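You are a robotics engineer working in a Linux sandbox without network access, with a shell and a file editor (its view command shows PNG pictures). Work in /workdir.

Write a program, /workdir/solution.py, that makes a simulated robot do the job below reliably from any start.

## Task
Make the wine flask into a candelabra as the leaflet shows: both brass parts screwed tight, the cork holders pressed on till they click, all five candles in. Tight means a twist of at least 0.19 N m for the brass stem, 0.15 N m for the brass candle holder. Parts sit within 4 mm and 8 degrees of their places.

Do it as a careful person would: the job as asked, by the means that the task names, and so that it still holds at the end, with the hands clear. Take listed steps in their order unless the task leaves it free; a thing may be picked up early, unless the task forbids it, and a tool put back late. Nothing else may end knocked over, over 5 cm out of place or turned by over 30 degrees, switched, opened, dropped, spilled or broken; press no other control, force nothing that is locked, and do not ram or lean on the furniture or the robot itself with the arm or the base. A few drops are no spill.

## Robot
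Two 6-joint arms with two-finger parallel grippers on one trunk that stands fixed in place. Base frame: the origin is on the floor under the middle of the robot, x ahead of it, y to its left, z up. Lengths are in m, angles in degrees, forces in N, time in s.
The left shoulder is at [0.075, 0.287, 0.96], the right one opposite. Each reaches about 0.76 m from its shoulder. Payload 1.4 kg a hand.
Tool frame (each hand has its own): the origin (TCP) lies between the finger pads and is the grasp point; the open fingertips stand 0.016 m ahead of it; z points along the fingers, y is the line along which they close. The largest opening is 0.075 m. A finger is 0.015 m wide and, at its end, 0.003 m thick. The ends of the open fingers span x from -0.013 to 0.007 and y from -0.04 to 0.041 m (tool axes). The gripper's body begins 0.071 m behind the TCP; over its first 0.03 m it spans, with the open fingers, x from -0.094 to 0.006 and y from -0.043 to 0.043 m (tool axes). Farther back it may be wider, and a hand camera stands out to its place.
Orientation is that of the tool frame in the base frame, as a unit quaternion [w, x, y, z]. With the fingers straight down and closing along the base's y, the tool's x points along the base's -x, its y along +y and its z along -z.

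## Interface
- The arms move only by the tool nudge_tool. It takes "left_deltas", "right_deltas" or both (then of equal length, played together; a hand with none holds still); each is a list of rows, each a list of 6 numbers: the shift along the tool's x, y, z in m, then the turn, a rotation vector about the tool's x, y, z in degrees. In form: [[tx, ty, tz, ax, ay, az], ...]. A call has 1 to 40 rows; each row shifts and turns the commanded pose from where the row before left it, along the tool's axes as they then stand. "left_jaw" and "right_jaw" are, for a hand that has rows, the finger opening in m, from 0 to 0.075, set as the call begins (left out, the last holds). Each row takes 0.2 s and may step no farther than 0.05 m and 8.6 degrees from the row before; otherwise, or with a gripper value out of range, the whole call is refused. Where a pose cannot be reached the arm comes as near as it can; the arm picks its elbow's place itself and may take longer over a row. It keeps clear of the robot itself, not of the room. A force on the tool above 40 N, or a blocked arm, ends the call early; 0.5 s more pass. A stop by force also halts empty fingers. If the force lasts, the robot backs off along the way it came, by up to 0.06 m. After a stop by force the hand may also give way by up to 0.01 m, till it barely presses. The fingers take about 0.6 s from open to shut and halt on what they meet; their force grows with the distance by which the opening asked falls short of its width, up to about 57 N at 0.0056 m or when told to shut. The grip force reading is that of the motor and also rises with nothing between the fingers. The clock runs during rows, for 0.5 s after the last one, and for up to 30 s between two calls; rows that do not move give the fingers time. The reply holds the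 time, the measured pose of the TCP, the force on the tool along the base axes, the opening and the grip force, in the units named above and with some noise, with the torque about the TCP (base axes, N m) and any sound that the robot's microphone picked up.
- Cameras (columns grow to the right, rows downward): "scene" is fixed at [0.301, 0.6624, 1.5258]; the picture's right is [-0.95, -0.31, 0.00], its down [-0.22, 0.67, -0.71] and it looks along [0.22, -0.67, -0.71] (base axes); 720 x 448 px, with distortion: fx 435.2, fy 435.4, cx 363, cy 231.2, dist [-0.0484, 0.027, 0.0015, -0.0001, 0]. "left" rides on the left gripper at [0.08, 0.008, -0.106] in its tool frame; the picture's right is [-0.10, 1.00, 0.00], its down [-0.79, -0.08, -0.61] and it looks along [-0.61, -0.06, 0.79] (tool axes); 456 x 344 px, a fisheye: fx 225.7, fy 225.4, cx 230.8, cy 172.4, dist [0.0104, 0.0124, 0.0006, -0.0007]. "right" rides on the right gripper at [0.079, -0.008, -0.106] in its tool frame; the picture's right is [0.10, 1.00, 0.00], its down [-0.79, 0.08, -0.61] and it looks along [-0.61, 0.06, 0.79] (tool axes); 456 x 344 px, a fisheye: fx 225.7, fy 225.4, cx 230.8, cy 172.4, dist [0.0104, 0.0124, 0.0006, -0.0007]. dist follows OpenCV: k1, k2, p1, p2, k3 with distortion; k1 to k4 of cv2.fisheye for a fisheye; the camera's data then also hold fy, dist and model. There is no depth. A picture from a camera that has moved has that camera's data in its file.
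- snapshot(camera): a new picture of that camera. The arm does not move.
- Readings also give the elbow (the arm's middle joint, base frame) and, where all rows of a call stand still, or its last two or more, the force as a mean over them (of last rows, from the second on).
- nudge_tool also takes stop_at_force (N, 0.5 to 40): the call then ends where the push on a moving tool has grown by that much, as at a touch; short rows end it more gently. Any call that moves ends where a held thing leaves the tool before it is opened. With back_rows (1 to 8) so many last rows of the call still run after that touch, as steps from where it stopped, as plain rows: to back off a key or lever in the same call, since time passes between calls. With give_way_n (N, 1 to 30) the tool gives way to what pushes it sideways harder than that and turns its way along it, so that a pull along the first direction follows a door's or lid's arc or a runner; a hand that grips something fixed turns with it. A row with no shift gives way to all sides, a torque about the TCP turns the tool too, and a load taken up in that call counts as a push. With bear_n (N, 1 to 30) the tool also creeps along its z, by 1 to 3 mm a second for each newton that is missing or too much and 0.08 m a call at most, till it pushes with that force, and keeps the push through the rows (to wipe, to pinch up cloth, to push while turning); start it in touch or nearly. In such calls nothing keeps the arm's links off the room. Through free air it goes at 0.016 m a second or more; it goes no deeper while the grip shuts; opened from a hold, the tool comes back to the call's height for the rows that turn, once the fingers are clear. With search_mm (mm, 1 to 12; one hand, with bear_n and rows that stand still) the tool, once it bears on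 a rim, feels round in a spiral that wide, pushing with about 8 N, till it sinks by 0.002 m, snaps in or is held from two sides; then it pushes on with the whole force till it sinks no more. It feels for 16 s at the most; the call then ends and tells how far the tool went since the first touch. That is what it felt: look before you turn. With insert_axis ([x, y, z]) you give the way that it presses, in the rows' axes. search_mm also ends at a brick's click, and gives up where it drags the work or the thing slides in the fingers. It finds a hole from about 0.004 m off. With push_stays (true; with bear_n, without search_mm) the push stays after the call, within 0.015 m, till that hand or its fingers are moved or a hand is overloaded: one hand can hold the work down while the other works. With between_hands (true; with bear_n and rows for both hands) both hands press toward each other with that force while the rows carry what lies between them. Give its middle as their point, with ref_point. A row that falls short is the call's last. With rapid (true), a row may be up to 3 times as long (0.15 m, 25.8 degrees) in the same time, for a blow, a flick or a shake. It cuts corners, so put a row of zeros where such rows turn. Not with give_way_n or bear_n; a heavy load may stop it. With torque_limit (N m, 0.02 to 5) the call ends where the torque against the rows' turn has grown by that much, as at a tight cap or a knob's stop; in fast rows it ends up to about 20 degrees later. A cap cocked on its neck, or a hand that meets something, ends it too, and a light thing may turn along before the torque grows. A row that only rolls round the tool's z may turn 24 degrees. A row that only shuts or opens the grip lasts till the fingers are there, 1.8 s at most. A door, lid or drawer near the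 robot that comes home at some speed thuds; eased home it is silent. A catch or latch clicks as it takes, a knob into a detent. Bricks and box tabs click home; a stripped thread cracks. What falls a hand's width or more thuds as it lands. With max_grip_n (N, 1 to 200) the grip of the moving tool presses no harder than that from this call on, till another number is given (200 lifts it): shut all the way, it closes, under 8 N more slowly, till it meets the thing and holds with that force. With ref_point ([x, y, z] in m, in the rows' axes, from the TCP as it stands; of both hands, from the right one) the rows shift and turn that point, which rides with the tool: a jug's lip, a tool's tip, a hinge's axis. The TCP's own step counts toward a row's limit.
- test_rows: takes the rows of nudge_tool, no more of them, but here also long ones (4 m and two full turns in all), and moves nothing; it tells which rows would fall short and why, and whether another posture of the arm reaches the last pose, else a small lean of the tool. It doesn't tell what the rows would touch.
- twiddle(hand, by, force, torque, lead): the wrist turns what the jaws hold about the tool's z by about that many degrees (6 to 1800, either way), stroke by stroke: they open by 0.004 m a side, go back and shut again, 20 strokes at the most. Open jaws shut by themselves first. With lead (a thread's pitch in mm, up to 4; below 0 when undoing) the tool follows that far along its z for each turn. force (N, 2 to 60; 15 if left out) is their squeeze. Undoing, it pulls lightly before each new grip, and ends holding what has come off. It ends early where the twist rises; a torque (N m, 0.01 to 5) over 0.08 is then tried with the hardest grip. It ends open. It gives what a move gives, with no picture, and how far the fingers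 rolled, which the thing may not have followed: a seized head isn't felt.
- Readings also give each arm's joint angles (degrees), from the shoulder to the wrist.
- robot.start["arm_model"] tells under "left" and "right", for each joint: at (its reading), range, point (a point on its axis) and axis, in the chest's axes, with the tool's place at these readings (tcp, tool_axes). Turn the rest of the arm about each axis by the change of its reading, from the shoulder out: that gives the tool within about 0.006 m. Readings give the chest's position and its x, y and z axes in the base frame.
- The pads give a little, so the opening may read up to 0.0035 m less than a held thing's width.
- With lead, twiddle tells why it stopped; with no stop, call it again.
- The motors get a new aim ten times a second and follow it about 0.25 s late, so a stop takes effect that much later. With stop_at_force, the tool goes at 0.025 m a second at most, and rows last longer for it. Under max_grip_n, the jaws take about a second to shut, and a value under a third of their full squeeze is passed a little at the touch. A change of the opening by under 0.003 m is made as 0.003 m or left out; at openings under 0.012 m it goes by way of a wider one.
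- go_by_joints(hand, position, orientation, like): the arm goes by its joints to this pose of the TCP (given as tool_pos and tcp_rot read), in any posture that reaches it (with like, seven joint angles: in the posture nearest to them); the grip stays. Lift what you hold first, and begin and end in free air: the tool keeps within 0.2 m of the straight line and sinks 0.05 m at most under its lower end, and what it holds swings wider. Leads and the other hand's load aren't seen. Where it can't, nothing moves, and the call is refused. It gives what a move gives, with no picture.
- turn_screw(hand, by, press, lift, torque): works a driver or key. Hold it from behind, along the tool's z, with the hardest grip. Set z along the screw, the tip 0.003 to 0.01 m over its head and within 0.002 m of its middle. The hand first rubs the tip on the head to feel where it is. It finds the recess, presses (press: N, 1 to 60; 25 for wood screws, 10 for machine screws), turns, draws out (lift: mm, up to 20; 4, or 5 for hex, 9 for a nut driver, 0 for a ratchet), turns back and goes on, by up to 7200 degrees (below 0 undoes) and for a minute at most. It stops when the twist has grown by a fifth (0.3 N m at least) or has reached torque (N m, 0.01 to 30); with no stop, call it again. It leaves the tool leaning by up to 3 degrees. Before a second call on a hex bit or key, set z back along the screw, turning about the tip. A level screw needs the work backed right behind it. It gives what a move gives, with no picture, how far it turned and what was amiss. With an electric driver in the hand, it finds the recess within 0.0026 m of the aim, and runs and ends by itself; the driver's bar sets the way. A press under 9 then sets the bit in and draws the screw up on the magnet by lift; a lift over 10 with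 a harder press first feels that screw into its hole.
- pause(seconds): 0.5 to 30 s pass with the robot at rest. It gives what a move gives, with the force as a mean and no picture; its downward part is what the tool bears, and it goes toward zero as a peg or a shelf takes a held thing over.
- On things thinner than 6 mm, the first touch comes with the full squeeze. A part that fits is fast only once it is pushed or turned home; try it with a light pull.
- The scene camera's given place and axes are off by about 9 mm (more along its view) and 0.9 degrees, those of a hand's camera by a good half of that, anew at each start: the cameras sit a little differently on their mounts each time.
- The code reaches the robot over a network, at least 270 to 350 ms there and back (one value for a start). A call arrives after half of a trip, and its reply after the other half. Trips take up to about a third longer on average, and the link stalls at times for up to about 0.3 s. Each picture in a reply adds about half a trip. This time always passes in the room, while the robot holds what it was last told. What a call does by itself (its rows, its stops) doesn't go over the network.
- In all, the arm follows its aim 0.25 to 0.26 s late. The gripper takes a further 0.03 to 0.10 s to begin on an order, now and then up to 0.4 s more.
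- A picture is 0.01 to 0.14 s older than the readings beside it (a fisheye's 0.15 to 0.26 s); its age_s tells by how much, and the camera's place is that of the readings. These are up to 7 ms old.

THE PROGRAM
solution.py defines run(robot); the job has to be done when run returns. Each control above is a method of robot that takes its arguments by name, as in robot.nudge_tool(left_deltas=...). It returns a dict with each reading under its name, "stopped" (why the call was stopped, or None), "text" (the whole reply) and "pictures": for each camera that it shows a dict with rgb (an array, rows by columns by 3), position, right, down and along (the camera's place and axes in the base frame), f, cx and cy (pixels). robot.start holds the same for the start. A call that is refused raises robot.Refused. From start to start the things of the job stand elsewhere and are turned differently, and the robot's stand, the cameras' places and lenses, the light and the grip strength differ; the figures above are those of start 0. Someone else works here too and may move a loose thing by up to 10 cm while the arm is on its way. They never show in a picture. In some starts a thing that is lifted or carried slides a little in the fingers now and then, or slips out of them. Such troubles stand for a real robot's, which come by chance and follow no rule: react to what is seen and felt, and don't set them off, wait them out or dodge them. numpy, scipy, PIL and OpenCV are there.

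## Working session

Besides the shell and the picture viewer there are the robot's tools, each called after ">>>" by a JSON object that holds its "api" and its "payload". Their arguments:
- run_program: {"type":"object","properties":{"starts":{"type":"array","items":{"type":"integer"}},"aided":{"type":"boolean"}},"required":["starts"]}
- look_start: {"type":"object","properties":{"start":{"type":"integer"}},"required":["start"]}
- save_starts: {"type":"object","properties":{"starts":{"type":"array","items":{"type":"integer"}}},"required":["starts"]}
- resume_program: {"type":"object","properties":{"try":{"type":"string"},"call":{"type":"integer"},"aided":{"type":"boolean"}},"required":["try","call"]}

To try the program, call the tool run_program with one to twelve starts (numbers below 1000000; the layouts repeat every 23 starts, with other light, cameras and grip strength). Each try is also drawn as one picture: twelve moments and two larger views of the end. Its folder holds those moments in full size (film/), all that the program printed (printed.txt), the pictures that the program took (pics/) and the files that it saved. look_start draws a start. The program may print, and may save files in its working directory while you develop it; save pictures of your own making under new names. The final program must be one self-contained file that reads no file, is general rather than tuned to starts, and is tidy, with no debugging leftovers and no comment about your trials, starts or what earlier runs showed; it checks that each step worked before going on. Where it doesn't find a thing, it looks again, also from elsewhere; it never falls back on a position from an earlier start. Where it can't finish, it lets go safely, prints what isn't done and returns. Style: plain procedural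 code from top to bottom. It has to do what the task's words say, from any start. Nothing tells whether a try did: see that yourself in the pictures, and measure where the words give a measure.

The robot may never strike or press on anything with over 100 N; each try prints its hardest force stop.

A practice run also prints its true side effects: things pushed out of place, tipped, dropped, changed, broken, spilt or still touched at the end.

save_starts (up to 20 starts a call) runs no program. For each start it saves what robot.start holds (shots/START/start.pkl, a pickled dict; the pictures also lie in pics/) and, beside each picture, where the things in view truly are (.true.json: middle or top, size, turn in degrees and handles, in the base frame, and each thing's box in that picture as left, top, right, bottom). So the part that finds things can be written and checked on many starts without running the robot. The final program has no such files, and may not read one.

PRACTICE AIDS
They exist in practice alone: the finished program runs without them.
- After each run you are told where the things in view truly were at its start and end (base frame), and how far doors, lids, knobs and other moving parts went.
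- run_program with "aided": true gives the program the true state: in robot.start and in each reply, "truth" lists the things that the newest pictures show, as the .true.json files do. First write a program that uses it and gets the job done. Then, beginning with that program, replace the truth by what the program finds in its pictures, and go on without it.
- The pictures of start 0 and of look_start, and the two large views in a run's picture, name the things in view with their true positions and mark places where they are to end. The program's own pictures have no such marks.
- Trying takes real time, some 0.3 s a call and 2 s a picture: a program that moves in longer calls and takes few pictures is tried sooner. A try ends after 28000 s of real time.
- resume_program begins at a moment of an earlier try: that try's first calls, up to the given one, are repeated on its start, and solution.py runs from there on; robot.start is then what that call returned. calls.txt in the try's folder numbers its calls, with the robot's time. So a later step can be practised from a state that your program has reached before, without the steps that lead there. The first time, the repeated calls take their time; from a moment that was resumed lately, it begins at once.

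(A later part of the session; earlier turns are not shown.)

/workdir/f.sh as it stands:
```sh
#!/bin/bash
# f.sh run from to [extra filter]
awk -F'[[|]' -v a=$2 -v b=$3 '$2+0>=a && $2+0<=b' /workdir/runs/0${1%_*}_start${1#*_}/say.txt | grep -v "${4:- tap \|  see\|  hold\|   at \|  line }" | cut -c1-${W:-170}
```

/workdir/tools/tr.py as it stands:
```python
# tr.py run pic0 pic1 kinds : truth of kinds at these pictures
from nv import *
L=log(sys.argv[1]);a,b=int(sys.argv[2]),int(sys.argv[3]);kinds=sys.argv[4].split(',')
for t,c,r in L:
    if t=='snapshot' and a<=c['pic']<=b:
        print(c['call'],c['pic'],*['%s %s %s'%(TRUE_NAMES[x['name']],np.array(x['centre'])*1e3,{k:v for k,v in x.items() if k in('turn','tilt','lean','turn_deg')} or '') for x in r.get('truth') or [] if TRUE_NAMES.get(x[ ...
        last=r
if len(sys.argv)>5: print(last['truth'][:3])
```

```bash
cd /workdir && ./f.sh 41_59 1340 1446 " tap \|  see\|   at " | grep -A70 "fetch white" | cut -c1-110; ./py tools/ct.py 41_59 425 441 white | cut -c1-150
```

```text
1391 425 r est-true [ -5.4  -5.2 -22.3] ref [-6.6 -5.7  0.3] true over [-2. -1. 77.] [(np.float64(0.58), array([-0.1, -0. ,  0.8]))]
1395 426 l est-true [ -6.2  -5.7 -22.3] ref [-6.5 -5.8  0.2] true over [ 1.  2. 70.] [(np.float64(0.66), array([0.4, 0.2, 0.1]))]
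1396 427 r est-true [ -5.9  -5.5 -22.2] ref [-6.6 -5.7  0.2] true over [ 1.  2. 70.] [(np.float64(0.49), array([-0.1, -0.1,  0.4]))]
1399 428 l est-true [ -5.5  -5.2 -21.1] ref [-6.6 -5.8  0.2] true over [-4. -2. 88.] [(np.float64(0.58), array([ 1.3,  2.9, -8.3]))]
1400 429 r est-true [ -4.4  -2.8 -29.3] ref [-6.8 -5.8  0.2] true over [-4. -2. 88.] [(np.float64(0.57), array([-0.9, -2.3, -0. ]))]
1402 430 l est-true [ -5.   -5.  -29.6] ref [-6.7 -5.8  0.2] true over [-3. -1. 88.] [(np.float64(0.58), array([0.1, 0.4, 0. ]))]
1403 431 r est-true [ -5.   -4.9 -29.5] ref [-6.7 -5.8  0.2] true over [-3. -1. 88.] [(np.float64(0.56), array([-0.6, -0.5,  0.3]))]
1414 432 l est-true [ -5.1  -4.9 -29.5] ref [-6.7 -5.8  0.2] true over [-2.  0. 83.] [(np.float64(0.59), array([0.1, 0.6, 2.7]))]
1415 433 r est-true [ -5.1  -4.8 -27.1] ref [-6.7 -5.8  0.2] true over [-2.  0. 83.] [(np.float64(0.57), array([0. , 0.1, 0.5]))]
1419 434 l est-true [ -4.8  -5.1 -27.6] ref [-6.7 -5.8  0.2] true over [-4. -1. 90.] [(np.float64(0.51), array([ 0.4,  1.2, -3.2]))]
1420 435 r est-true [ -4.8  -5.2 -29.7] ref [-6.7 -5.9  0.2] true over [-4. -1. 90.] [(np.float64(0.33), array([-0. , -0.1,  0.5]))]
1422 436 l est-true [ -4.   -4.  -29.1] ref [-6.7 -5.9  0.2] true over [-5. -2. 90.] [(np.float64(0.54), array([ 0.3,  1.1, -1.9]))]
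1423 437 r est-true [ -4.   -4.  -30.6] ref [-6.7 -5.9  0.2] true over [-5. -2. 90.] [(np.float64(0.35), array([-0.6, -0.7,  0. ]))]
1426 438 l est-true [ -5.   -5.1 -30.8] ref [-6.7 -6.   0.2] true over [-2.  1. 74.] [(np.float64(0.56), array([0.1, 0.3, 0.6]))]
1427 439 r est-true [ -4.9  -5.  -30.4] ref [-6.8 -6.   0.2] true over [-2.  1. 74.] [(np.float64(0.44), array([-0.1, -0.3,  0.5]))]
1428 440 l est-true [ -4.8  -5.1 -30.1] ref [-6.8 -6.   0.2] true over [-2.  1. 74.] [(np.float64(0.55), array([0. , 0.2, 0.1]))]
1429 441 r est-true [ -4.8  -5.3 -30.1] ref [-6.8 -6.2  0.2] true over [-2.  1. 74.] [(np.float64(0.42), array([-0.1, -0.2,  0.4]))]
```

```bash
cd /workdir && grep "fetch white" runs/041_start59/say.txt;  ./py tools/ct.py 41_59 395 424 white | cut -c1-150 | grep -v nan | sed 's/np.float64//;s/array//' | head -16
```

```text
[1296|405] fetch white right [ 499. -447.  787.] pitch 40.00
1270 395 r est-true [-4.9 -4.3  3.7] ref [-6.6 -5.5  0.3] true over [-2. 85. 23.] [((0.81), ([-0.2, -0.2,  0.3]))]
1276 396 l est-true [-5.5 -5.3  3.8] ref [-6.6 -5.5  0.3] true over [-3. 84. 36.] [((0.58), ([-0.2,  0.4, -1.7]))]
1277 397 r est-true [-5.5 -5.   2.5] ref [-6.6 -5.5  0.3] true over [-3. 84. 36.] [((0.72), ([-0.4, -0.6,  0.2]))]
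1282 398 l est-true [-5.3 -5.   3. ] ref [-6.6 -5.5  0.3] true over [-3. 84. 36.] [((0.58), ([0.1, 0.1, 0.4]))]
1283 399 r est-true [-5.2 -4.9  3.3] ref [-6.6 -5.6  0.3] true over [-3. 84. 36.] [((0.73), ([-0.4, -0.5,  0.2]))]
1286 400 l est-true [-5.5 -5.2  2.4] ref [-6.6 -5.6  0.3] true over [-2. 85. 23.] [((0.87), ([0.2, 0.1, 0.3]))]
1287 401 r est-true [-5.4 -5.1  2.7] ref [-6.6 -5.6  0.3] true over [-2. 85. 23.] [((0.8), ([-0.1, -0.1,  0.3]))]
1290 402 l est-true [-5.4 -5.1  3.2] ref [-6.5 -5.4  0.3] true over [-2. 85. 19.] [((0.87), ([0.2, 0.1, 0.2]))]
1291 403 r est-true [-5.3 -4.9  3.5] ref [-6.5 -5.4  0.3] true over [-2. 85. 19.] [((0.79), ([-0. , -0.1,  0.1]))]
1308 409 r est-true [-13.9  -9.8   1.7] ref [-6.6 -5.8  0.3] true over [ 112. -430. -178.] [((0.81), ([-1.4,  0.3,  0.9]))]
1311 410 l est-true [-5.7 -8.7  4.2] ref [-6.6 -5.8  0.3] true over [-1. -1. 67.] [((0.84), ([  1. ,   1.2, -14.8]))]
1312 411 r est-true [ -4.9  -7.5 -10.4] ref [-6.6 -5.8  0.3] true over [-1. -1. 67.] [((0.74), ([ 0.2, -0.2, -0.3]))]
1329 412 l est-true [ -6.2  -6.6 -11.2] ref [-6.5 -5.9  0.3] true over [ 0.  0. 43.] [((0.86), ([0.2, 0.1, 0.1]))]
1330 413 r est-true [ -6.   -6.5 -11.2] ref [-6.5 -5.9  0.3] true over [ 0.  0. 43.] [((0.61), ([-0. , -0.1, -0.2]))]
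1334 414 l est-true [ -5.2  -6.1 -10.6] ref [-6.4 -5.9  0.3] true over [-4. -3. 71.] [((0.8), ([ 0.8, -1.4, -4.9]))]
1335 415 r est-true [ -4.4  -7.4 -15.5] ref [-6.5 -5.9  0.3] true over [-4. -3. 71.] [((0.69), ([-0.8,  1.3,  0.6]))]
```

```bash
cd /workdir && ./py tools/w.py "41_59:-410,410,-411,411,-396,396" 2 3 "(130,40,340,260)"
```

```text
(no output)
```

View /workdir/v/a.png

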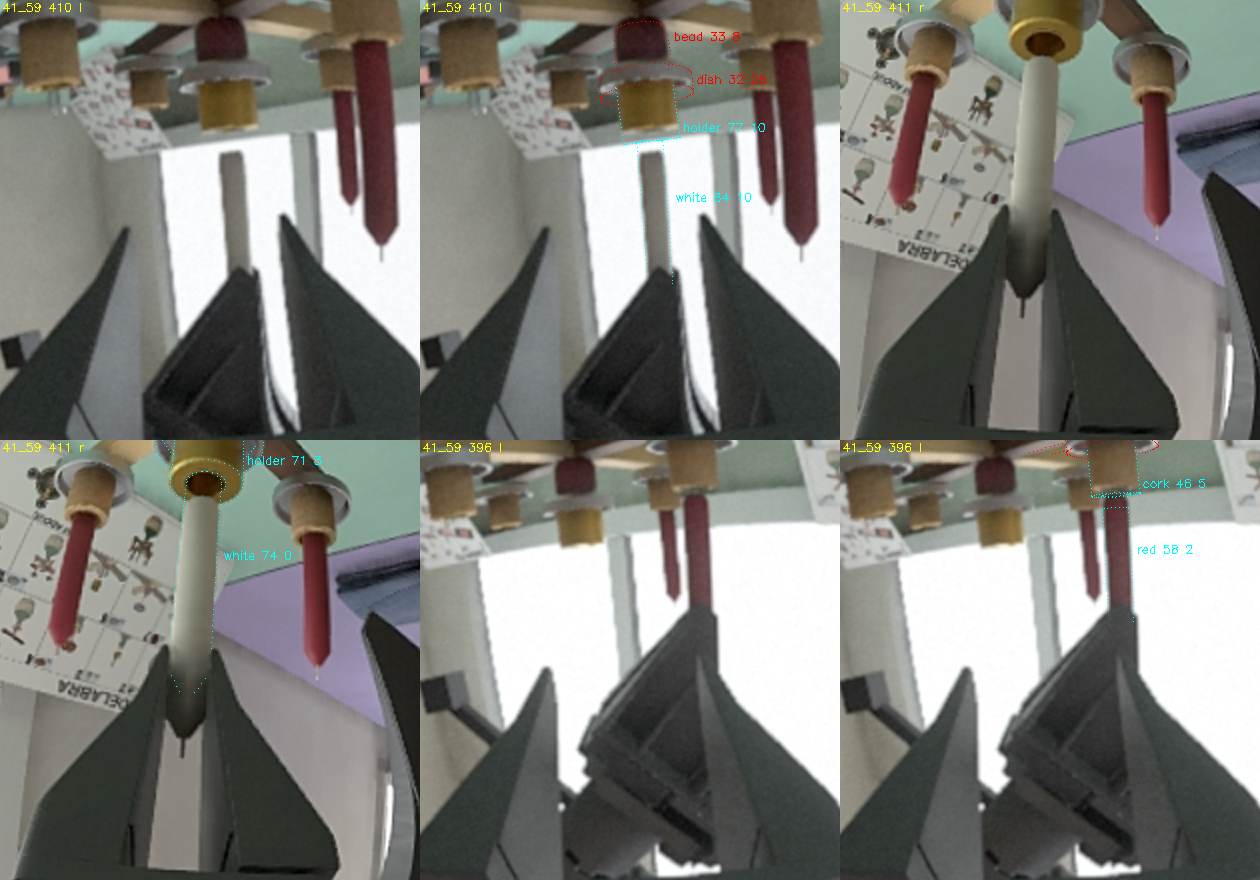

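```bash
cd /workdir && ./f.sh 41_48 720 1026 " tap \|  see\|   at \|  hold\| line \|cross" | cut -c1-120 | tail -42; echo; ./f.sh 41_27 913 1140 " tap \|  see\|   at \|  hold\| line \|cross" | cut -c1-230 | head -40
```

```text
[724|205]   stroke [0.27 0.37 0.34 0.26] [-0.2 -0.3 73.1] [394.6   5.6 740. ] 25.50 [ 0.8  8.7 -0. ]
[731|206]   stroke [0.73] [-0.2 -0.3 73.2] [396.9  18.  740. ] 25.50 [-1.1 -0.2 -0. ]
[734|207] STEP see where the pegs are
[736|208]   heading [-113.6, 156.4]
[739|209]   heading [66.3, -23.7]
[739|209] STEP put a drip dish on a peg
[739|209] bring dish 4.33
[739|209] fetch dish left [364. 407. 745.] pitch 35.00
[749|212]   got 41.40 [ 0.7 -0.1  1.1]
[752|213]   watch 5.12 255.00 10.00
[780|225]   DIP dish 0 [ 1.   0.3 -3.1] [ 0.2  0.9  1.4 -0.6  0.4  0.4]
[788|227]   down [ 5.2 -4.5  7.1] [-0.4 -1.1 -0.7]
[796|229]   down [9.5 0.5 8.2] [-1.5 -1.5  0.6]
[804|231]   down [ 7.5 -1.   8.6] [-1.8 -1.1  0.2]
[811|233]   down [8.5 0.9 8.1] [-1.3 -1.3  0.6]
[818|235]   down [10.2 -0.7  8. ] [-1.7 -1.7  0.6]
[826|237]   down [ 8.8 -1.4  8.2] [-1.6 -1.3  0.4]
[835|239]   down [7.7 0.5 8.2] [-1.3 -1.   0.6]
[843|241]   down [8.2 0.8 7.9] [-1.3 -1.1  0.5]
[850|243]   down [ 9.8 -0.6  8. ] [-1.6 -1.4  0.6]
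[858|245]   down [ 6.9 -0.4  8.8] [-1.4 -1.   0.4]
[866|247]   down [6.9 2.6 9.3] [-1.  -1.   0.6]
[874|249]   down [6.9 1.8 9.5] [-1.1 -1.3 -0.2]
[874|249] TROUBLE the drip dish does not go down 
[876|249] TEXT ["left hand out of reach, approached as far as the arm can: row 17 (row 17: the arm can't take that pose 
[881|250] put dish [450. 270. 740.]
[897|255] bring dish 3.98
[897|255] fetch dish right [ 421. -177.  744.] pitch 35.00
[908|258]   got 42.90 [ 0.5 -0.3  0.1]
[911|259]   watch 5.23 260.00 173.00
[1012|275]   wiggle [7.3 4.6 8.5]
[1015|277]   DIP dish 0 [ 6.7  4.1 16.8] [-0.   2.7  0.7  1.7  0.5 -0.3]
[1016|277]   watch 8.29 228.00 116.00
[1020|279] TROUBLE the drip dish and its seat cannot be seen 
[1026|280] CLEARING the drip dish does not lie in the fingers as it should 

[913|269] TROUBLE the drip dish is not where it was 
[924|271] search ['dish'] [580. 375. 740.]
[927|272] search ['dish'] [600. 265. 740.]
[930|273] search ['dish'] [495. 430. 740.]
[933|274] search ['dish'] [695. 405. 740.]
[936|275] search ['dish'] [360. 430. 740.]
[939|276] bring dish 5.58
[939|276] fetch dish left [282. 168. 745.] pitch 35.00
[954|279]   got 42.90 [-4.2 -0.7  0.6]
[957|280]   watch 6.32 270.00 16.00
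[984|290]   DIP dish 0 [ 0.2 -0.1 -6.9] [ 0.   1.5 -0.5  0.1  0.4 -0.2]
[987|292]   down [ 1.2 -1.3  0.5] [0.5 1.2 0.5]
[991|293]   ON dish l 0.58 0.82 0.87 False [ 0.1 -0.   0.2] 0.20
[992|294]   ON dish r 0.51 0.49 0.88 False [-0. -0. -0.] 0.20
[992|294] STEP put a drip dish on a peg
[992|294] search ['dish'] [260. 435. 740.]
[995|295] search ['dish'] [625. 195. 740.]
[998|296] search ['dish'] [270. -60. 740.]
[999|296] TEXT ['the right forearm leant on something, up to 8 N']
[999|296] TROUBLE the right arm was stopped: something is in its way 
[1000|296] TEXT ['the right forearm leant on something, up to 6 N']
[1000|296] CLEARING the left arm was stopped: something is in its way 
[1001|296] TEXT ['the right forearm leant on something, up to 6 N']
[1001|296] CLEARING the right arm was stopped: something is in its way 
[1002|296] TEXT ['the right forearm leant on something, up to 6 N']
[1002|296] CLEARING the right arm was stopped: something is in its way 
[1008|298] search ['dish'] [455. 465. 740.]
[1011|299] search ['dish'] [ 290. -395.  740.]
[1014|300] search ['dish'] [ 250. -515.  740.]
[1017|301] search ['dish'] [ 625. -385.  740.]
[1020|302] search ['dish'] [645. 395. 740.]
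[1023|303] bring dish 5.28
[1023|303] fetch dish left [344. 248. 745.] pitch 25.00
[1032|306]   got 42.20 [ 0.4 -0.2  0.7]
[1035|307]   watch 5.53 247.00 20.00
[1050|315]   DIP dish 0 [ 0.4 -0.3 -9.1] [-0.2  1.  -0.7  0.1 -0.2 -0.4]
[1053|317]   down [ 0.2 -0.3  1.6] [ 1.7  2.6 -0. ]
[1057|318]   ON dish l 0.64 0.90 0.92 False [ 0.3 -0.2  0.1] 0.20
[1058|319]   ON dish r 0.52 0.60 0.97 False [-0.1  0.   0.1] 0.30
[1058|319] STEP put a drip dish on a peg
```

```bash
cd /workdir && ./f.sh 41_48 752 790 " tap \|   at " | cut -c1-100 | cut -d' ' -f2- | tr -s ' ' | tr '\n' ';' | cut -c1-2200; echo; ./py tools/tr.py 41_48 213 227 dish,dark | cut -c1-200 | sed 's/{[^}]*}//g' | sed -n '2p;12p;14p'; ./py tools/w.py "41_48:214,215,224,225,226,227" 2 3 "(130,30,340,220)"
```

```text
 watch 5.12 255.00 10.00; see pale l 0.71 2 False; hold l 0.54 8 False [ 4.9 -0.2 18.6] [-0.58 -0.01 -0.81]; see pale r 0.54 2 False; hold r 0.47 8 False [ 4.2 -0.2 19.5] [-0.58 -0.01 -0.81]; line [ 4.82 2.46 16.08] miss 6.12 askew 1.0; see pale l 0.79 3 False; hold l 0.57 4 True [ 0.1 -0.4 26.4] [-0.55 -0. -0.84]; see pale r 0.64 3 False; hold r 0.47 2 True [-4.6 -0.3 25.3] [-0.56 0.01 -0.83]; line [ 7.34 -6.16 5.69] miss 9.92 askew 1.7; see pale l 0.57 1 False; hold l 0.61 1 True [-1.3 -0.4 28.5] [-0.55 -0. -0.84]; see pale r 0.64 2 False; hold r 0.32 2 False [-1.3 -0.4 28.6] [-0.55 -0. -0.84]; line [-0.37 0.56 0.02] miss 0.67 askew 1.0; see pale l 0.81 1 False; hold l 0.60 0 False [-1.5 -0.4 28.8] [-0.55 -0. -0.84]; see pale r 0.57 1 False; hold r 0.44 7 True [-1.5 -0.4 28.8] [-0.55 -0. -0.84]; line [-0.59 0.53 9.49] miss 0.14 askew 2.0; see pale l 0.80 1 False; hold l 0.62 0 False [-1.6 -0.4 28.9] [-0.55 -0. -0.84]; see pale r 0.59 1 False; hold r 0.41 9 True [-1.6 -0.4 28.9] [-0.55 -0. -0.84]; line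 [-0.1 0.34 5.68] miss 0.22 askew 1.7; see pale l 0.70 2 False; hold l 0.60 0 False [-1.5 -0.4 28.9] [-0.54 -0. -0.84]; see pale r 0.63 1 False; hold r 0.30 5 False [-1.5 -0.4 28.9] [-0.54 -0. -0.84]; DIP dish 0 [ 1. 0.3 -3.1] [ 0.2 0.9 1.4 -0.6 0.4 0.4]; see pale l 0.74 3 False; hold l 0.62 0 False [-1.5 -0.4 28.8] [-0.55 -0. -0.84]; see pale r 0.63 1 False; hold r 0.43 7 True [-1.5 -0.4 28.8] [-0.55 -0. -0.84]; down [ 5.2 -4.5 7.1] [-0.4 -1.1 -0.7];

754 214 dark [390.  17. 969.]  dish [ 416. -179.  744.]  dish [ 422. -288.  744.]  dish [ 470.  -14. 1003.]  dish [390.  17. 999.]  dish [483.  8
779 224 dark [390.  17. 969.]  dish [ 416. -179.  744.]  dish [459. -11. 987.]  dish [390.  17. 999.]  dish [483.  89. 744.] 
787 226 dark [390.  17. 969.]  dish [ 416. -179.  744.]  dish [465. -15. 987.]  dish [390.  17. 999.]  dish [483.  89. 744.] 
```

View /workdir/v/a.png

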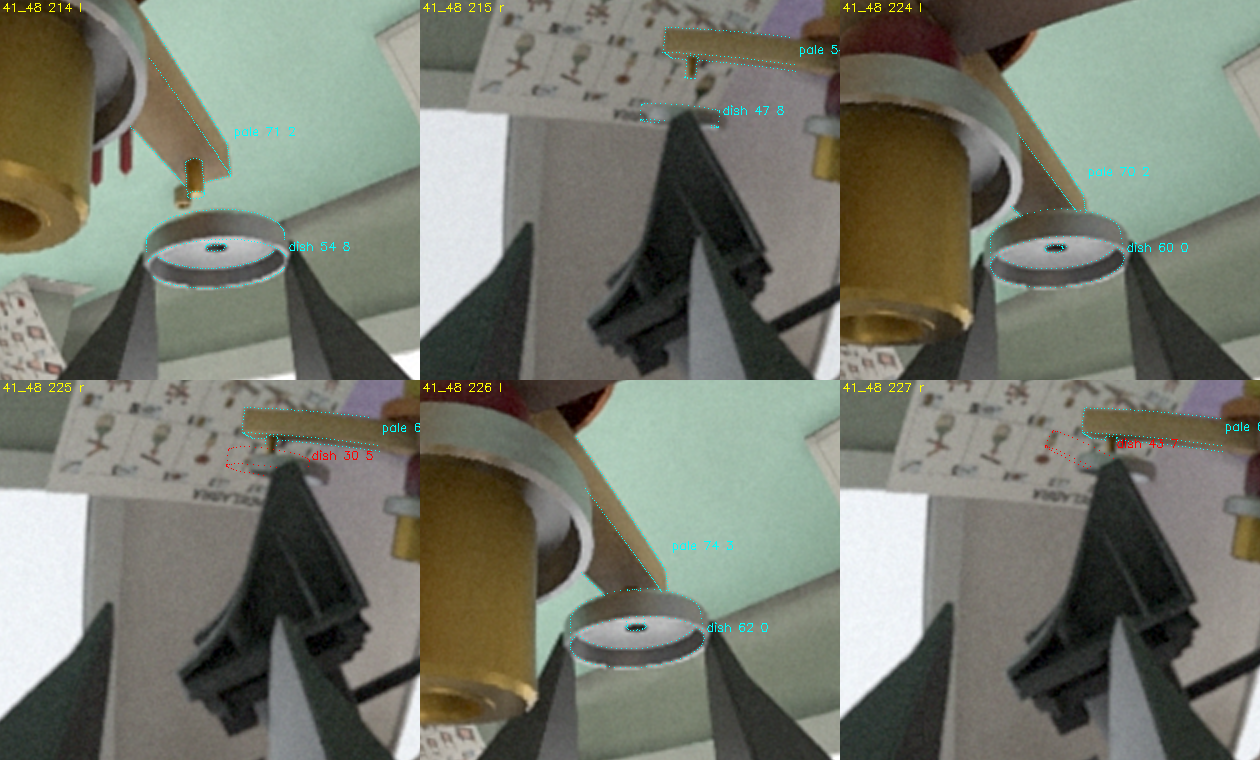

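```bash
cd /workdir && wc -l src/*.py && cat b.sh && ls tries 2>/dev/null | tail -20; ls
```

```text
   139 src/a_kin.py
   214 src/b_motion.py
   115 src/c_shapes.py
   142 src/d_scene.py
   214 src/e_vision.py
   222 src/f_survey.py
   252 src/g_plan.py
   242 src/h_task.py
   365 src/i_mount.py
   131 src/j_job.py
   115 src/z_dev.py
  2151 total
#!/bin/bash
# development build; optional arguments: folder:call ... to resume from
cd /workdir; cat src/[a-y]_*.py $EXTRA src/z_dev.py > solution.py
if [ -n "$1" ]; then python3 - "$@" <<'P' >> solution.py
import sys
print('_RESUME =',[(a.split(':')[0],*map(int,a.split(':')[1:])) for a in sys.argv[1:]])
P
fi
[ -n "$LIMIT" ] && echo "_LIMIT = $LIMIT" >> solution.py
python3 -B -c "import solution"
b.sh
exp
f.sh
old
par
pics
py
runs
shots
solution.py
src
start0
tools
v
```

```bash
cd /workdir && cat src/a_kin.py src/b_motion.py
```

```text
"""Makes the wine flask into a candelabra. Lengths are in mm, angles in degrees, in the base frame."""
import re
from functools import cache

import cv2
import numpy as np
from scipy.linalg import block_diag
from scipy.sparse.csgraph import dijkstra
from scipy.spatial import ConvexHull
from scipy.spatial.distance import cdist
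from scipy.spatial.transform import Rotation

# ---------------------------------------------------------------- geometry and kinematics

HANDS = ('left', 'right')
SIDE = {'left': -1.0, 'right': 1.0}
OTHER = {'left': 'right', 'right': 'left'}
SHOULDER = {hand: np.array([60.0, -300 * SIDE[hand], 960.0]) for hand in HANDS}
LIMITS = np.array([[-148, 173], [-88, 118], [2, 175], [-88, 88], [2, 178], [-118, 118.0]])
WRIST_TO_TCP = np.array([44.0, 0.0, 166.3])
UP = np.array([0.0, 0.0, 1.0])
TABLE = 740.0
DICE = np.random.default_rng(0)


def norm(v):
    return np.linalg.norm(v, axis=-1)


def unit(v):
    return v / (norm(v)[..., None] + 1e-12)


def wrap(angle, period=360):
    return (angle + period / 2) % period - period / 2


def heading(v):
    return np.degrees(np.arctan2(v[..., 1], v[..., 0]))


def level(angle):
    """The level unit vector with this heading."""
    return spin(2, angle)[..., 0]


def turn(vector):
    return cv2.Rodrigues(np.radians(np.asarray(vector, float)))[0]


def turn_vector(matrix):
    return np.degrees(Rotation.from_matrix(matrix).as_rotvec())


def between(a, b):
    return np.degrees(np.arctan2(norm(np.cross(a, b)), np.vecdot(a, b)))


def turn_onto(a, b):
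    """The shortest turn that takes direction a to direction b."""
    return turn(unit(np.cross(a, b)) * between(a, b))


def spin(axis, angle):
    """Turns about a coordinate axis, for one angle or an array of them."""
    a = np.radians(angle)
    i, j = (axis + 1) % 3, (axis + 2) % 3
    R = np.zeros(np.shape(a) + (3, 3))
    R[..., axis, axis] = 1
    R[..., i, i] = R[..., j, j] = np.cos(a)
    R[..., j, i] = np.sin(a)
    R[..., i, j] = -R[..., j, i]
    return R


def attitude(yaw, pitch, roll=0):
    """Tool axes: at pitch 0 the fingers point down, at 90 they point level toward yaw."""
    return spin(2, yaw) @ spin(1, 180 - pitch) @ spin(2, roll)


def chain(hand, q):
    """Shoulder, elbow, forearm end, wrist and TCP, and the tool's axes, at joint angles q."""
    s = SIDE[hand]
    R = spin(2, s * q[..., 0])
    points = [SHOULDER[hand] + R @ [20.0, 0, 0]]
    for angle, link in ((q[..., 1], [0, 0, 264.0]), (q[..., 2] - 90, [245.0, 0, 60]), (q[..., 3], [74.0, 0, 0])):
        R = R @ spin(1, angle)
        points.append(points[-1] + R @ link)
    R = R @ spin(2, s * (90 - q[..., 4])) @ spin(0, s * q[..., 5]) @ spin(1, 90)
    return points + [points[-1] + R @ WRIST_TO_TCP], R


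def forward(hand, q):
    points, R = chain(hand, q)
    return points[-1], R


def inverse(hand, p, R):
    """Joint angles for a tool pose, and how far they are from a limit (below 0: out of reach)."""
    s = SIDE[hand]
    wrist = p - R @ WRIST_TO_TCP - SHOULDER[hand]
    swing = heading(wrist)
    A = spin(2, -swing) @ R
    aside = np.degrees(np.arcsin(np.clip(A[..., 1, 2], -1, 1)))
    dip = -heading(A[..., ::2, 2])
    roll = heading((spin(2, -aside) @ spin(1, -dip) @ A)[..., 1:, 1])
    span = np.stack([norm(wrist[..., :2]) - 20, wrist[..., 2]], -1) - 74 * level(-dip)[..., :2]
    upper, lower = 264.0, np.hypot(245, 60)
    c = (norm(span) ** 2 - upper ** 2 - lower ** 2) / (2 * upper * lower)
    bend = np.degrees(np.arccos(np.clip(c, -1, 1)))
    shoulder = 90 - heading(span) - heading(lower * level(bend) + [upper, 0, 0])
    elbow = bend + np.degrees(np.arctan2(60, 245))
    q = np.stack([s * swing, shoulder, elbow, dip - shoulder - elbow + 90, 90 - s * aside, s * roll], -1)
    return q, np.minimum(leeway(q), bend - 10 - 100 * np.maximum(c - 1, 0))


def leeway(q):
    return np.minimum(q - LIMITS[:, 0], LIMITS[:, 1] - q).min(-1)


def nudged(values):
    """The values, then copies with each in turn a hundredth larger."""
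    return values[..., None, :] + 0.01 * np.eye(values.shape[-1] + 1)[:, 1:]


def jacobian(hand, q, point=(0, 0, 0)):
    """How a point of the tool shifts, and how the tool turns, for each degree of each joint."""
    p, R = forward(hand, nudged(q))
    p = p + R @ np.asarray(point, float)
    return np.c_[p[1:] - p[0], turn_vector(R[1:] @ R[0].T)].T / 0.01


def gravity(hand, q):
    """About the torque (N m) that the arm's weight puts on each joint."""
    (shoulder, elbow, fore, wrist, _), R = chain(hand, nudged(q))
    mass_height = (0.6 * shoulder + 1.02 * elbow + 0.52 * fore + 1.27 * wrist + R @ [8.0, 0, 59])[..., 2]
    return -9.8e-3 * (mass_height[..., 1:] - mass_height[..., :1]) / np.radians(0.01)


# ---------------------------------------------------------------- the arms

FRICTION = np.array([0.42, 1.35, 0.8, 1.0, 0.75, 0.9])     # how far a moving joint trails its command
BACKLASH = np.array([0.165, 0.03, 0.04, 0.03, 0.03, 0.05])  # how far its reading is ahead of it then
STIFFNESS = np.radians([80, 80, 80, 10, 10, 10])           # N m for each degree of lag
MIDDLE = np.array([0, 20, 90, 40, 90, 0])
PINCH = np.array([0.0, 0.0, 10.0])                         # the middle of the rounded fingertips, in tool axes
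OPEN = 75.0
ARM = {}
JOB = {}


def begin_arms(robot):
    JOB.update(robot=robot, clicks=0)
    for hand in HANDS:
        ARM[hand] = dict(errors=np.zeros(29), friction=FRICTION, bias=np.zeros(6), load=0 * UP, held=None)
    take_readings(robot.start)
    for hand in HANDS:
        anchor(hand)


def anchor(hand):
    """Commands the pose that the arm has, so that the program knows where the next rows begin."""
    arm = ARM[hand]
    arm['command'] = np.clip(arm['read'], LIMITS[:, 0] + 1, LIMITS[:, 1] - 1)
    p, R = forward(hand, arm['command'])
    try:
        take_readings(JOB['robot'].go_by_joints(
            hand=hand, position=(p / 1000).tolist(), like=np.insert(arm['command'], 2, 0).tolist(),
            orientation=Rotation.from_matrix(R).as_quat(scalar_first=True).tolist()))
    except JOB['robot'].Refused as refusal:
        say('REFUSED', refusal)
        arm['command'] = arm['read'].copy()


def take_readings(reply):
    """Joins the rounded joint angles and tool pose of a reply into finer joint angles."""
    for hand, arm in ARM.items():
        q = np.delete(np.array(reply[hand + '_joint angles'], float), 2)
        p, R = forward(hand, q)
        turned = turn_vector(Rotation.from_quat(reply[hand + '_tcp_rot'], scalar_first=True).as_matrix() @ R.T)
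        J = jacobian(hand, q)
        miss = np.r_[np.array(reply[hand + '_tool_pos']) * 1000 - p, turned]
        arm['read'] = q + J.T @ np.linalg.solve(J @ J.T + 1.5 * np.eye(6), miss)
        arm['joints'] = arm.get('joints', q).clip(arm['read'] - BACKLASH, arm['read'] + BACKLASH)
        arm['opening'] = reply[hand + '_opening'] * 1000


def lag(hand):
    return ARM[hand]['command'] - ARM[hand]['read']


def joints(hand):
    """The joint readings without the gears' backlash."""
    return ARM[hand]['joints']


def joint_errors(hand, q, errors):
    """Offset, sag under weight, scale error and play of each joint."""
    offset, sag, scale = errors[..., :6], errors[..., 6:12], errors[..., 12:18]
    return offset + sag * gravity(hand, q) + scale * (q - MIDDLE) / 100 + errors[..., 23:]


def true_pose(hand, q, errors):
    """Where the tool is, given the errors of the joints and the shift and lean of the arm's base."""
    p, R = forward(hand, q + joint_errors(hand, q, errors))
    lean = spin(0, errors[..., 21]) @ spin(1, errors[..., 22])
    return SHOULDER[hand] + errors[..., 18:21] + np.matvec(lean, p - SHOULDER[hand]), lean @ R


def tool(hand):
    return true_pose(hand, joints(hand), ARM[hand]['errors'])


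def aim(hand, p, R):
    """The joint readings that put the tool truly at this pose, and their margin."""
    errors = ARM[hand]['errors']
    lean = spin(0, errors[21]) @ spin(1, errors[22])
    q, margin = inverse(hand, SHOULDER[hand] + (p - SHOULDER[hand] - errors[18:21]) @ lean, lean.T @ R)
    q = q - joint_errors(hand, q - errors[:6], errors)
    return q, np.minimum(margin, leeway(q))


def bearing(hand, q):
    """The lag at which the joints rest free of friction: it bears the hand's load and the motors' own bias."""
    return ARM[hand]['bias'] + ARM[hand]['load'] @ np.degrees(jacobian(hand, q, PINCH)[:3]) / 1000 / STIFFNESS


def play(hand, commands, still=1, jaw=None, **options):
    """Sends joint commands as rows of nudge_tool, and counts the clicks that are heard."""
    arm = ARM[hand]
    path = [arm['command']]
    for q in commands:
        q = np.clip(q, LIMITS[:, 0] + 0.2, LIMITS[:, 1] - 0.2)
        p, R = forward(hand, np.linspace(path[-1], q, 9))
        rows = 8 * max(norm(np.diff(p, axis=0)).max() / 45, norm(turn_vector(R[:-1].mT @ R[1:])).max() / 8)
        path += list(np.linspace(path[-1], q, int(rows) + 2)[1:])
    path += [path[-1]] * still
    p, R = forward(hand, np.array(path))
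    rows = np.c_[np.einsum('nij,ni->nj', R[:-1], np.diff(p, axis=0)) / 1000, turn_vector(R[:-1].mT @ R[1:])]
    if jaw is not None:
        options[hand + '_jaw'] = float(np.clip(jaw, 0, OPEN)) / 1000
    for first in range(0, len(rows), 40):
        reply = JOB['robot'].nudge_tool(**{hand + '_deltas': rows[first:first + 40].round(9).tolist()}, **options)
        take_readings(reply)
        arm.update(moved=True, command=path[min(first + 40, len(rows))])
        JOB['clicks'] += bool(re.search('heard.*(snap|click)', reply['text']))
        short = max(map(float, re.findall(r'short by ([\d.]+) m', reply['text'])), default=0)
        if reply['stopped'] or 'short' in reply['text']:
            anchor(hand)
        if reply['stopped'] or short > 0.012 or 'leant' in reply['text']:
            raise RuntimeError('the %s arm was stopped: %s' % (hand, reply['stopped'] or 'something is in its way'))


def grip(hand, opening, force=200, still=2):
    play(hand, [], still=still, jaw=opening, max_grip_n=force)


def learn_friction(hand, way, excess):
    """Takes note that joints which went this way trailed their commands by that much more than expected."""
    arm = ARM[hand]
    arm['bias'] = (arm['bias'] + 0.4 * excess * way).clip(-2, 2)
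    arm['friction'] = (arm['friction'] + 0.15 * excess * abs(way)).clip(0.7 * FRICTION, 1.4 * FRICTION)


def follow(hand, path, touching=False, **options):
    """Leads the joints along a path, each command ahead of it by the joint's friction."""
    arm, last = ARM[hand], joints(hand)
    lead = arm['command'] - last - bearing(hand, last)
    run, commands = np.zeros(6), []
    for q in path:
        way = np.sign(q - last) * (abs(q - last) > 0.04)
        lead = np.where(way, way * (arm['friction'] + BACKLASH), lead)
        run = np.where(way * run < 0, 0, run) + (q - last) * abs(way)
        for passed in ([q] if commands else [last, q]):
            commands.append(passed + lead + bearing(hand, passed))
        last = np.where(way, q, last)
    play(hand, commands, **options)
    if not touching:
        way = np.sign(run) * (abs(run) > 0.5)
        learn_friction(hand, way, way * (last - joints(hand)).clip(-1, 1))


def glide(hand, p, R, step=8.0, **options):
    """Moves the tool along a straight line, slower toward its end."""
    p0, R0 = tool(hand)
    swing = turn_vector(R @ R0.T)
    count = int(1.4 * max(norm(p - p0), 4 * norm(swing)) / step) + 2
    shares = 1 - np.linspace(1, 0, count + 1)[1:] ** 1.5
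    follow(hand, [aim(hand, p0 + s * (p - p0), turn(s * swing) @ R0)[0] for s in shares], **options)


def relax(hand):
    play(hand, [ARM[hand]['read'] + bearing(hand, joints(hand))])


def tap(hand, step):
    """Turns joints by about a small step with a short pulse; a steady push would make them stick and then jump."""
    q, way = joints(hand), np.sign(step)
    rest = ARM[hand]['read'] + bearing(hand, q)
    play(hand, [rest + way * (ARM[hand]['friction'] + 2.2 * np.sqrt(abs(step))), rest + step / 2], still=0)
    learn_friction(hand, way, np.sqrt(abs(step)) - np.sqrt((way * (joints(hand) - q)).clip(0)))


def trim(hand, point, target, tolerance, way=UP):
    """Taps the wrist joints till a point of the tool lies on the line that runs this way through the target."""
    flatten = np.c_[np.eye(2), -way[:2] / way[2]]
    unhindered = {key: ARM[hand][key] for key in ('bias', 'friction')}
    for _ in range(14 if tolerance < 1 else 6):
        p, R = tool(hand)
        miss = flatten @ (target - p - R @ point)
        if norm(miss) < tolerance:
            return
        J = flatten @ jacobian(hand, joints(hand), point)[:3, 3:5]
        step = np.linalg.solve(J, miss).clip(-1.2, 1.2)
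        tap(hand, np.r_[0, 0, 0, step * (abs(step) * norm(J.T) > 0.6 * tolerance), 0])
        say('    tap', miss.round(1))
    if norm(miss) > 1:
        ARM[hand].update(unhindered)
        relax(hand)


def dip(hand, point, drop):
    """Lowers a point of the tool by the shoulder alone, so that no other joint's friction jerks it aside.
    Where it falls short, it pushes a few newtons harder. Tells whether it got there."""
    q, shoulder = joints(hand), np.eye(6)[1] * np.sign(drop)
    goal = q + shoulder * abs(drop / jacobian(hand, q, point)[2, 1])
    follow(hand, np.linspace(q, goal, int(abs(drop) / 1.5) + 2)[1:], touching=True)
    for _ in range(4):
        short = (goal - joints(hand)) @ shoulder
        if short < 0.25 or lag(hand)[1] > FRICTION[1] + 0.6:
            break
        play(hand, [ARM[hand]['command'] + shoulder * min(short, 0.4)])
    return short < 0.25


def centre_on(hand, target, tolerance):
    """Takes the fingertips the last few millimetres to a point."""
    for _ in range(3):
        trim(hand, PINCH, target, tolerance)
        drop = spot(hand, PINCH)[2] - target[2]
        if abs(drop) < 1.5 * tolerance:
            return
        dip(hand, PINCH, drop)


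def wiggle(hand):
    """Circles the wrist's commands just past its friction, which frees a part that has caught on an edge."""
    rest = ARM[hand]['command'].copy()
    rest[3:5] = (ARM[hand]['read'] + bearing(hand, joints(hand)))[3:5]
    circle = level(np.arange(0, 721, 60))[:, :2] * np.r_[np.linspace(1, 2, 12), 0][:, None]
    play(hand, rest + FRICTION * np.pad(circle, ((0, 0), (3, 1))))
```

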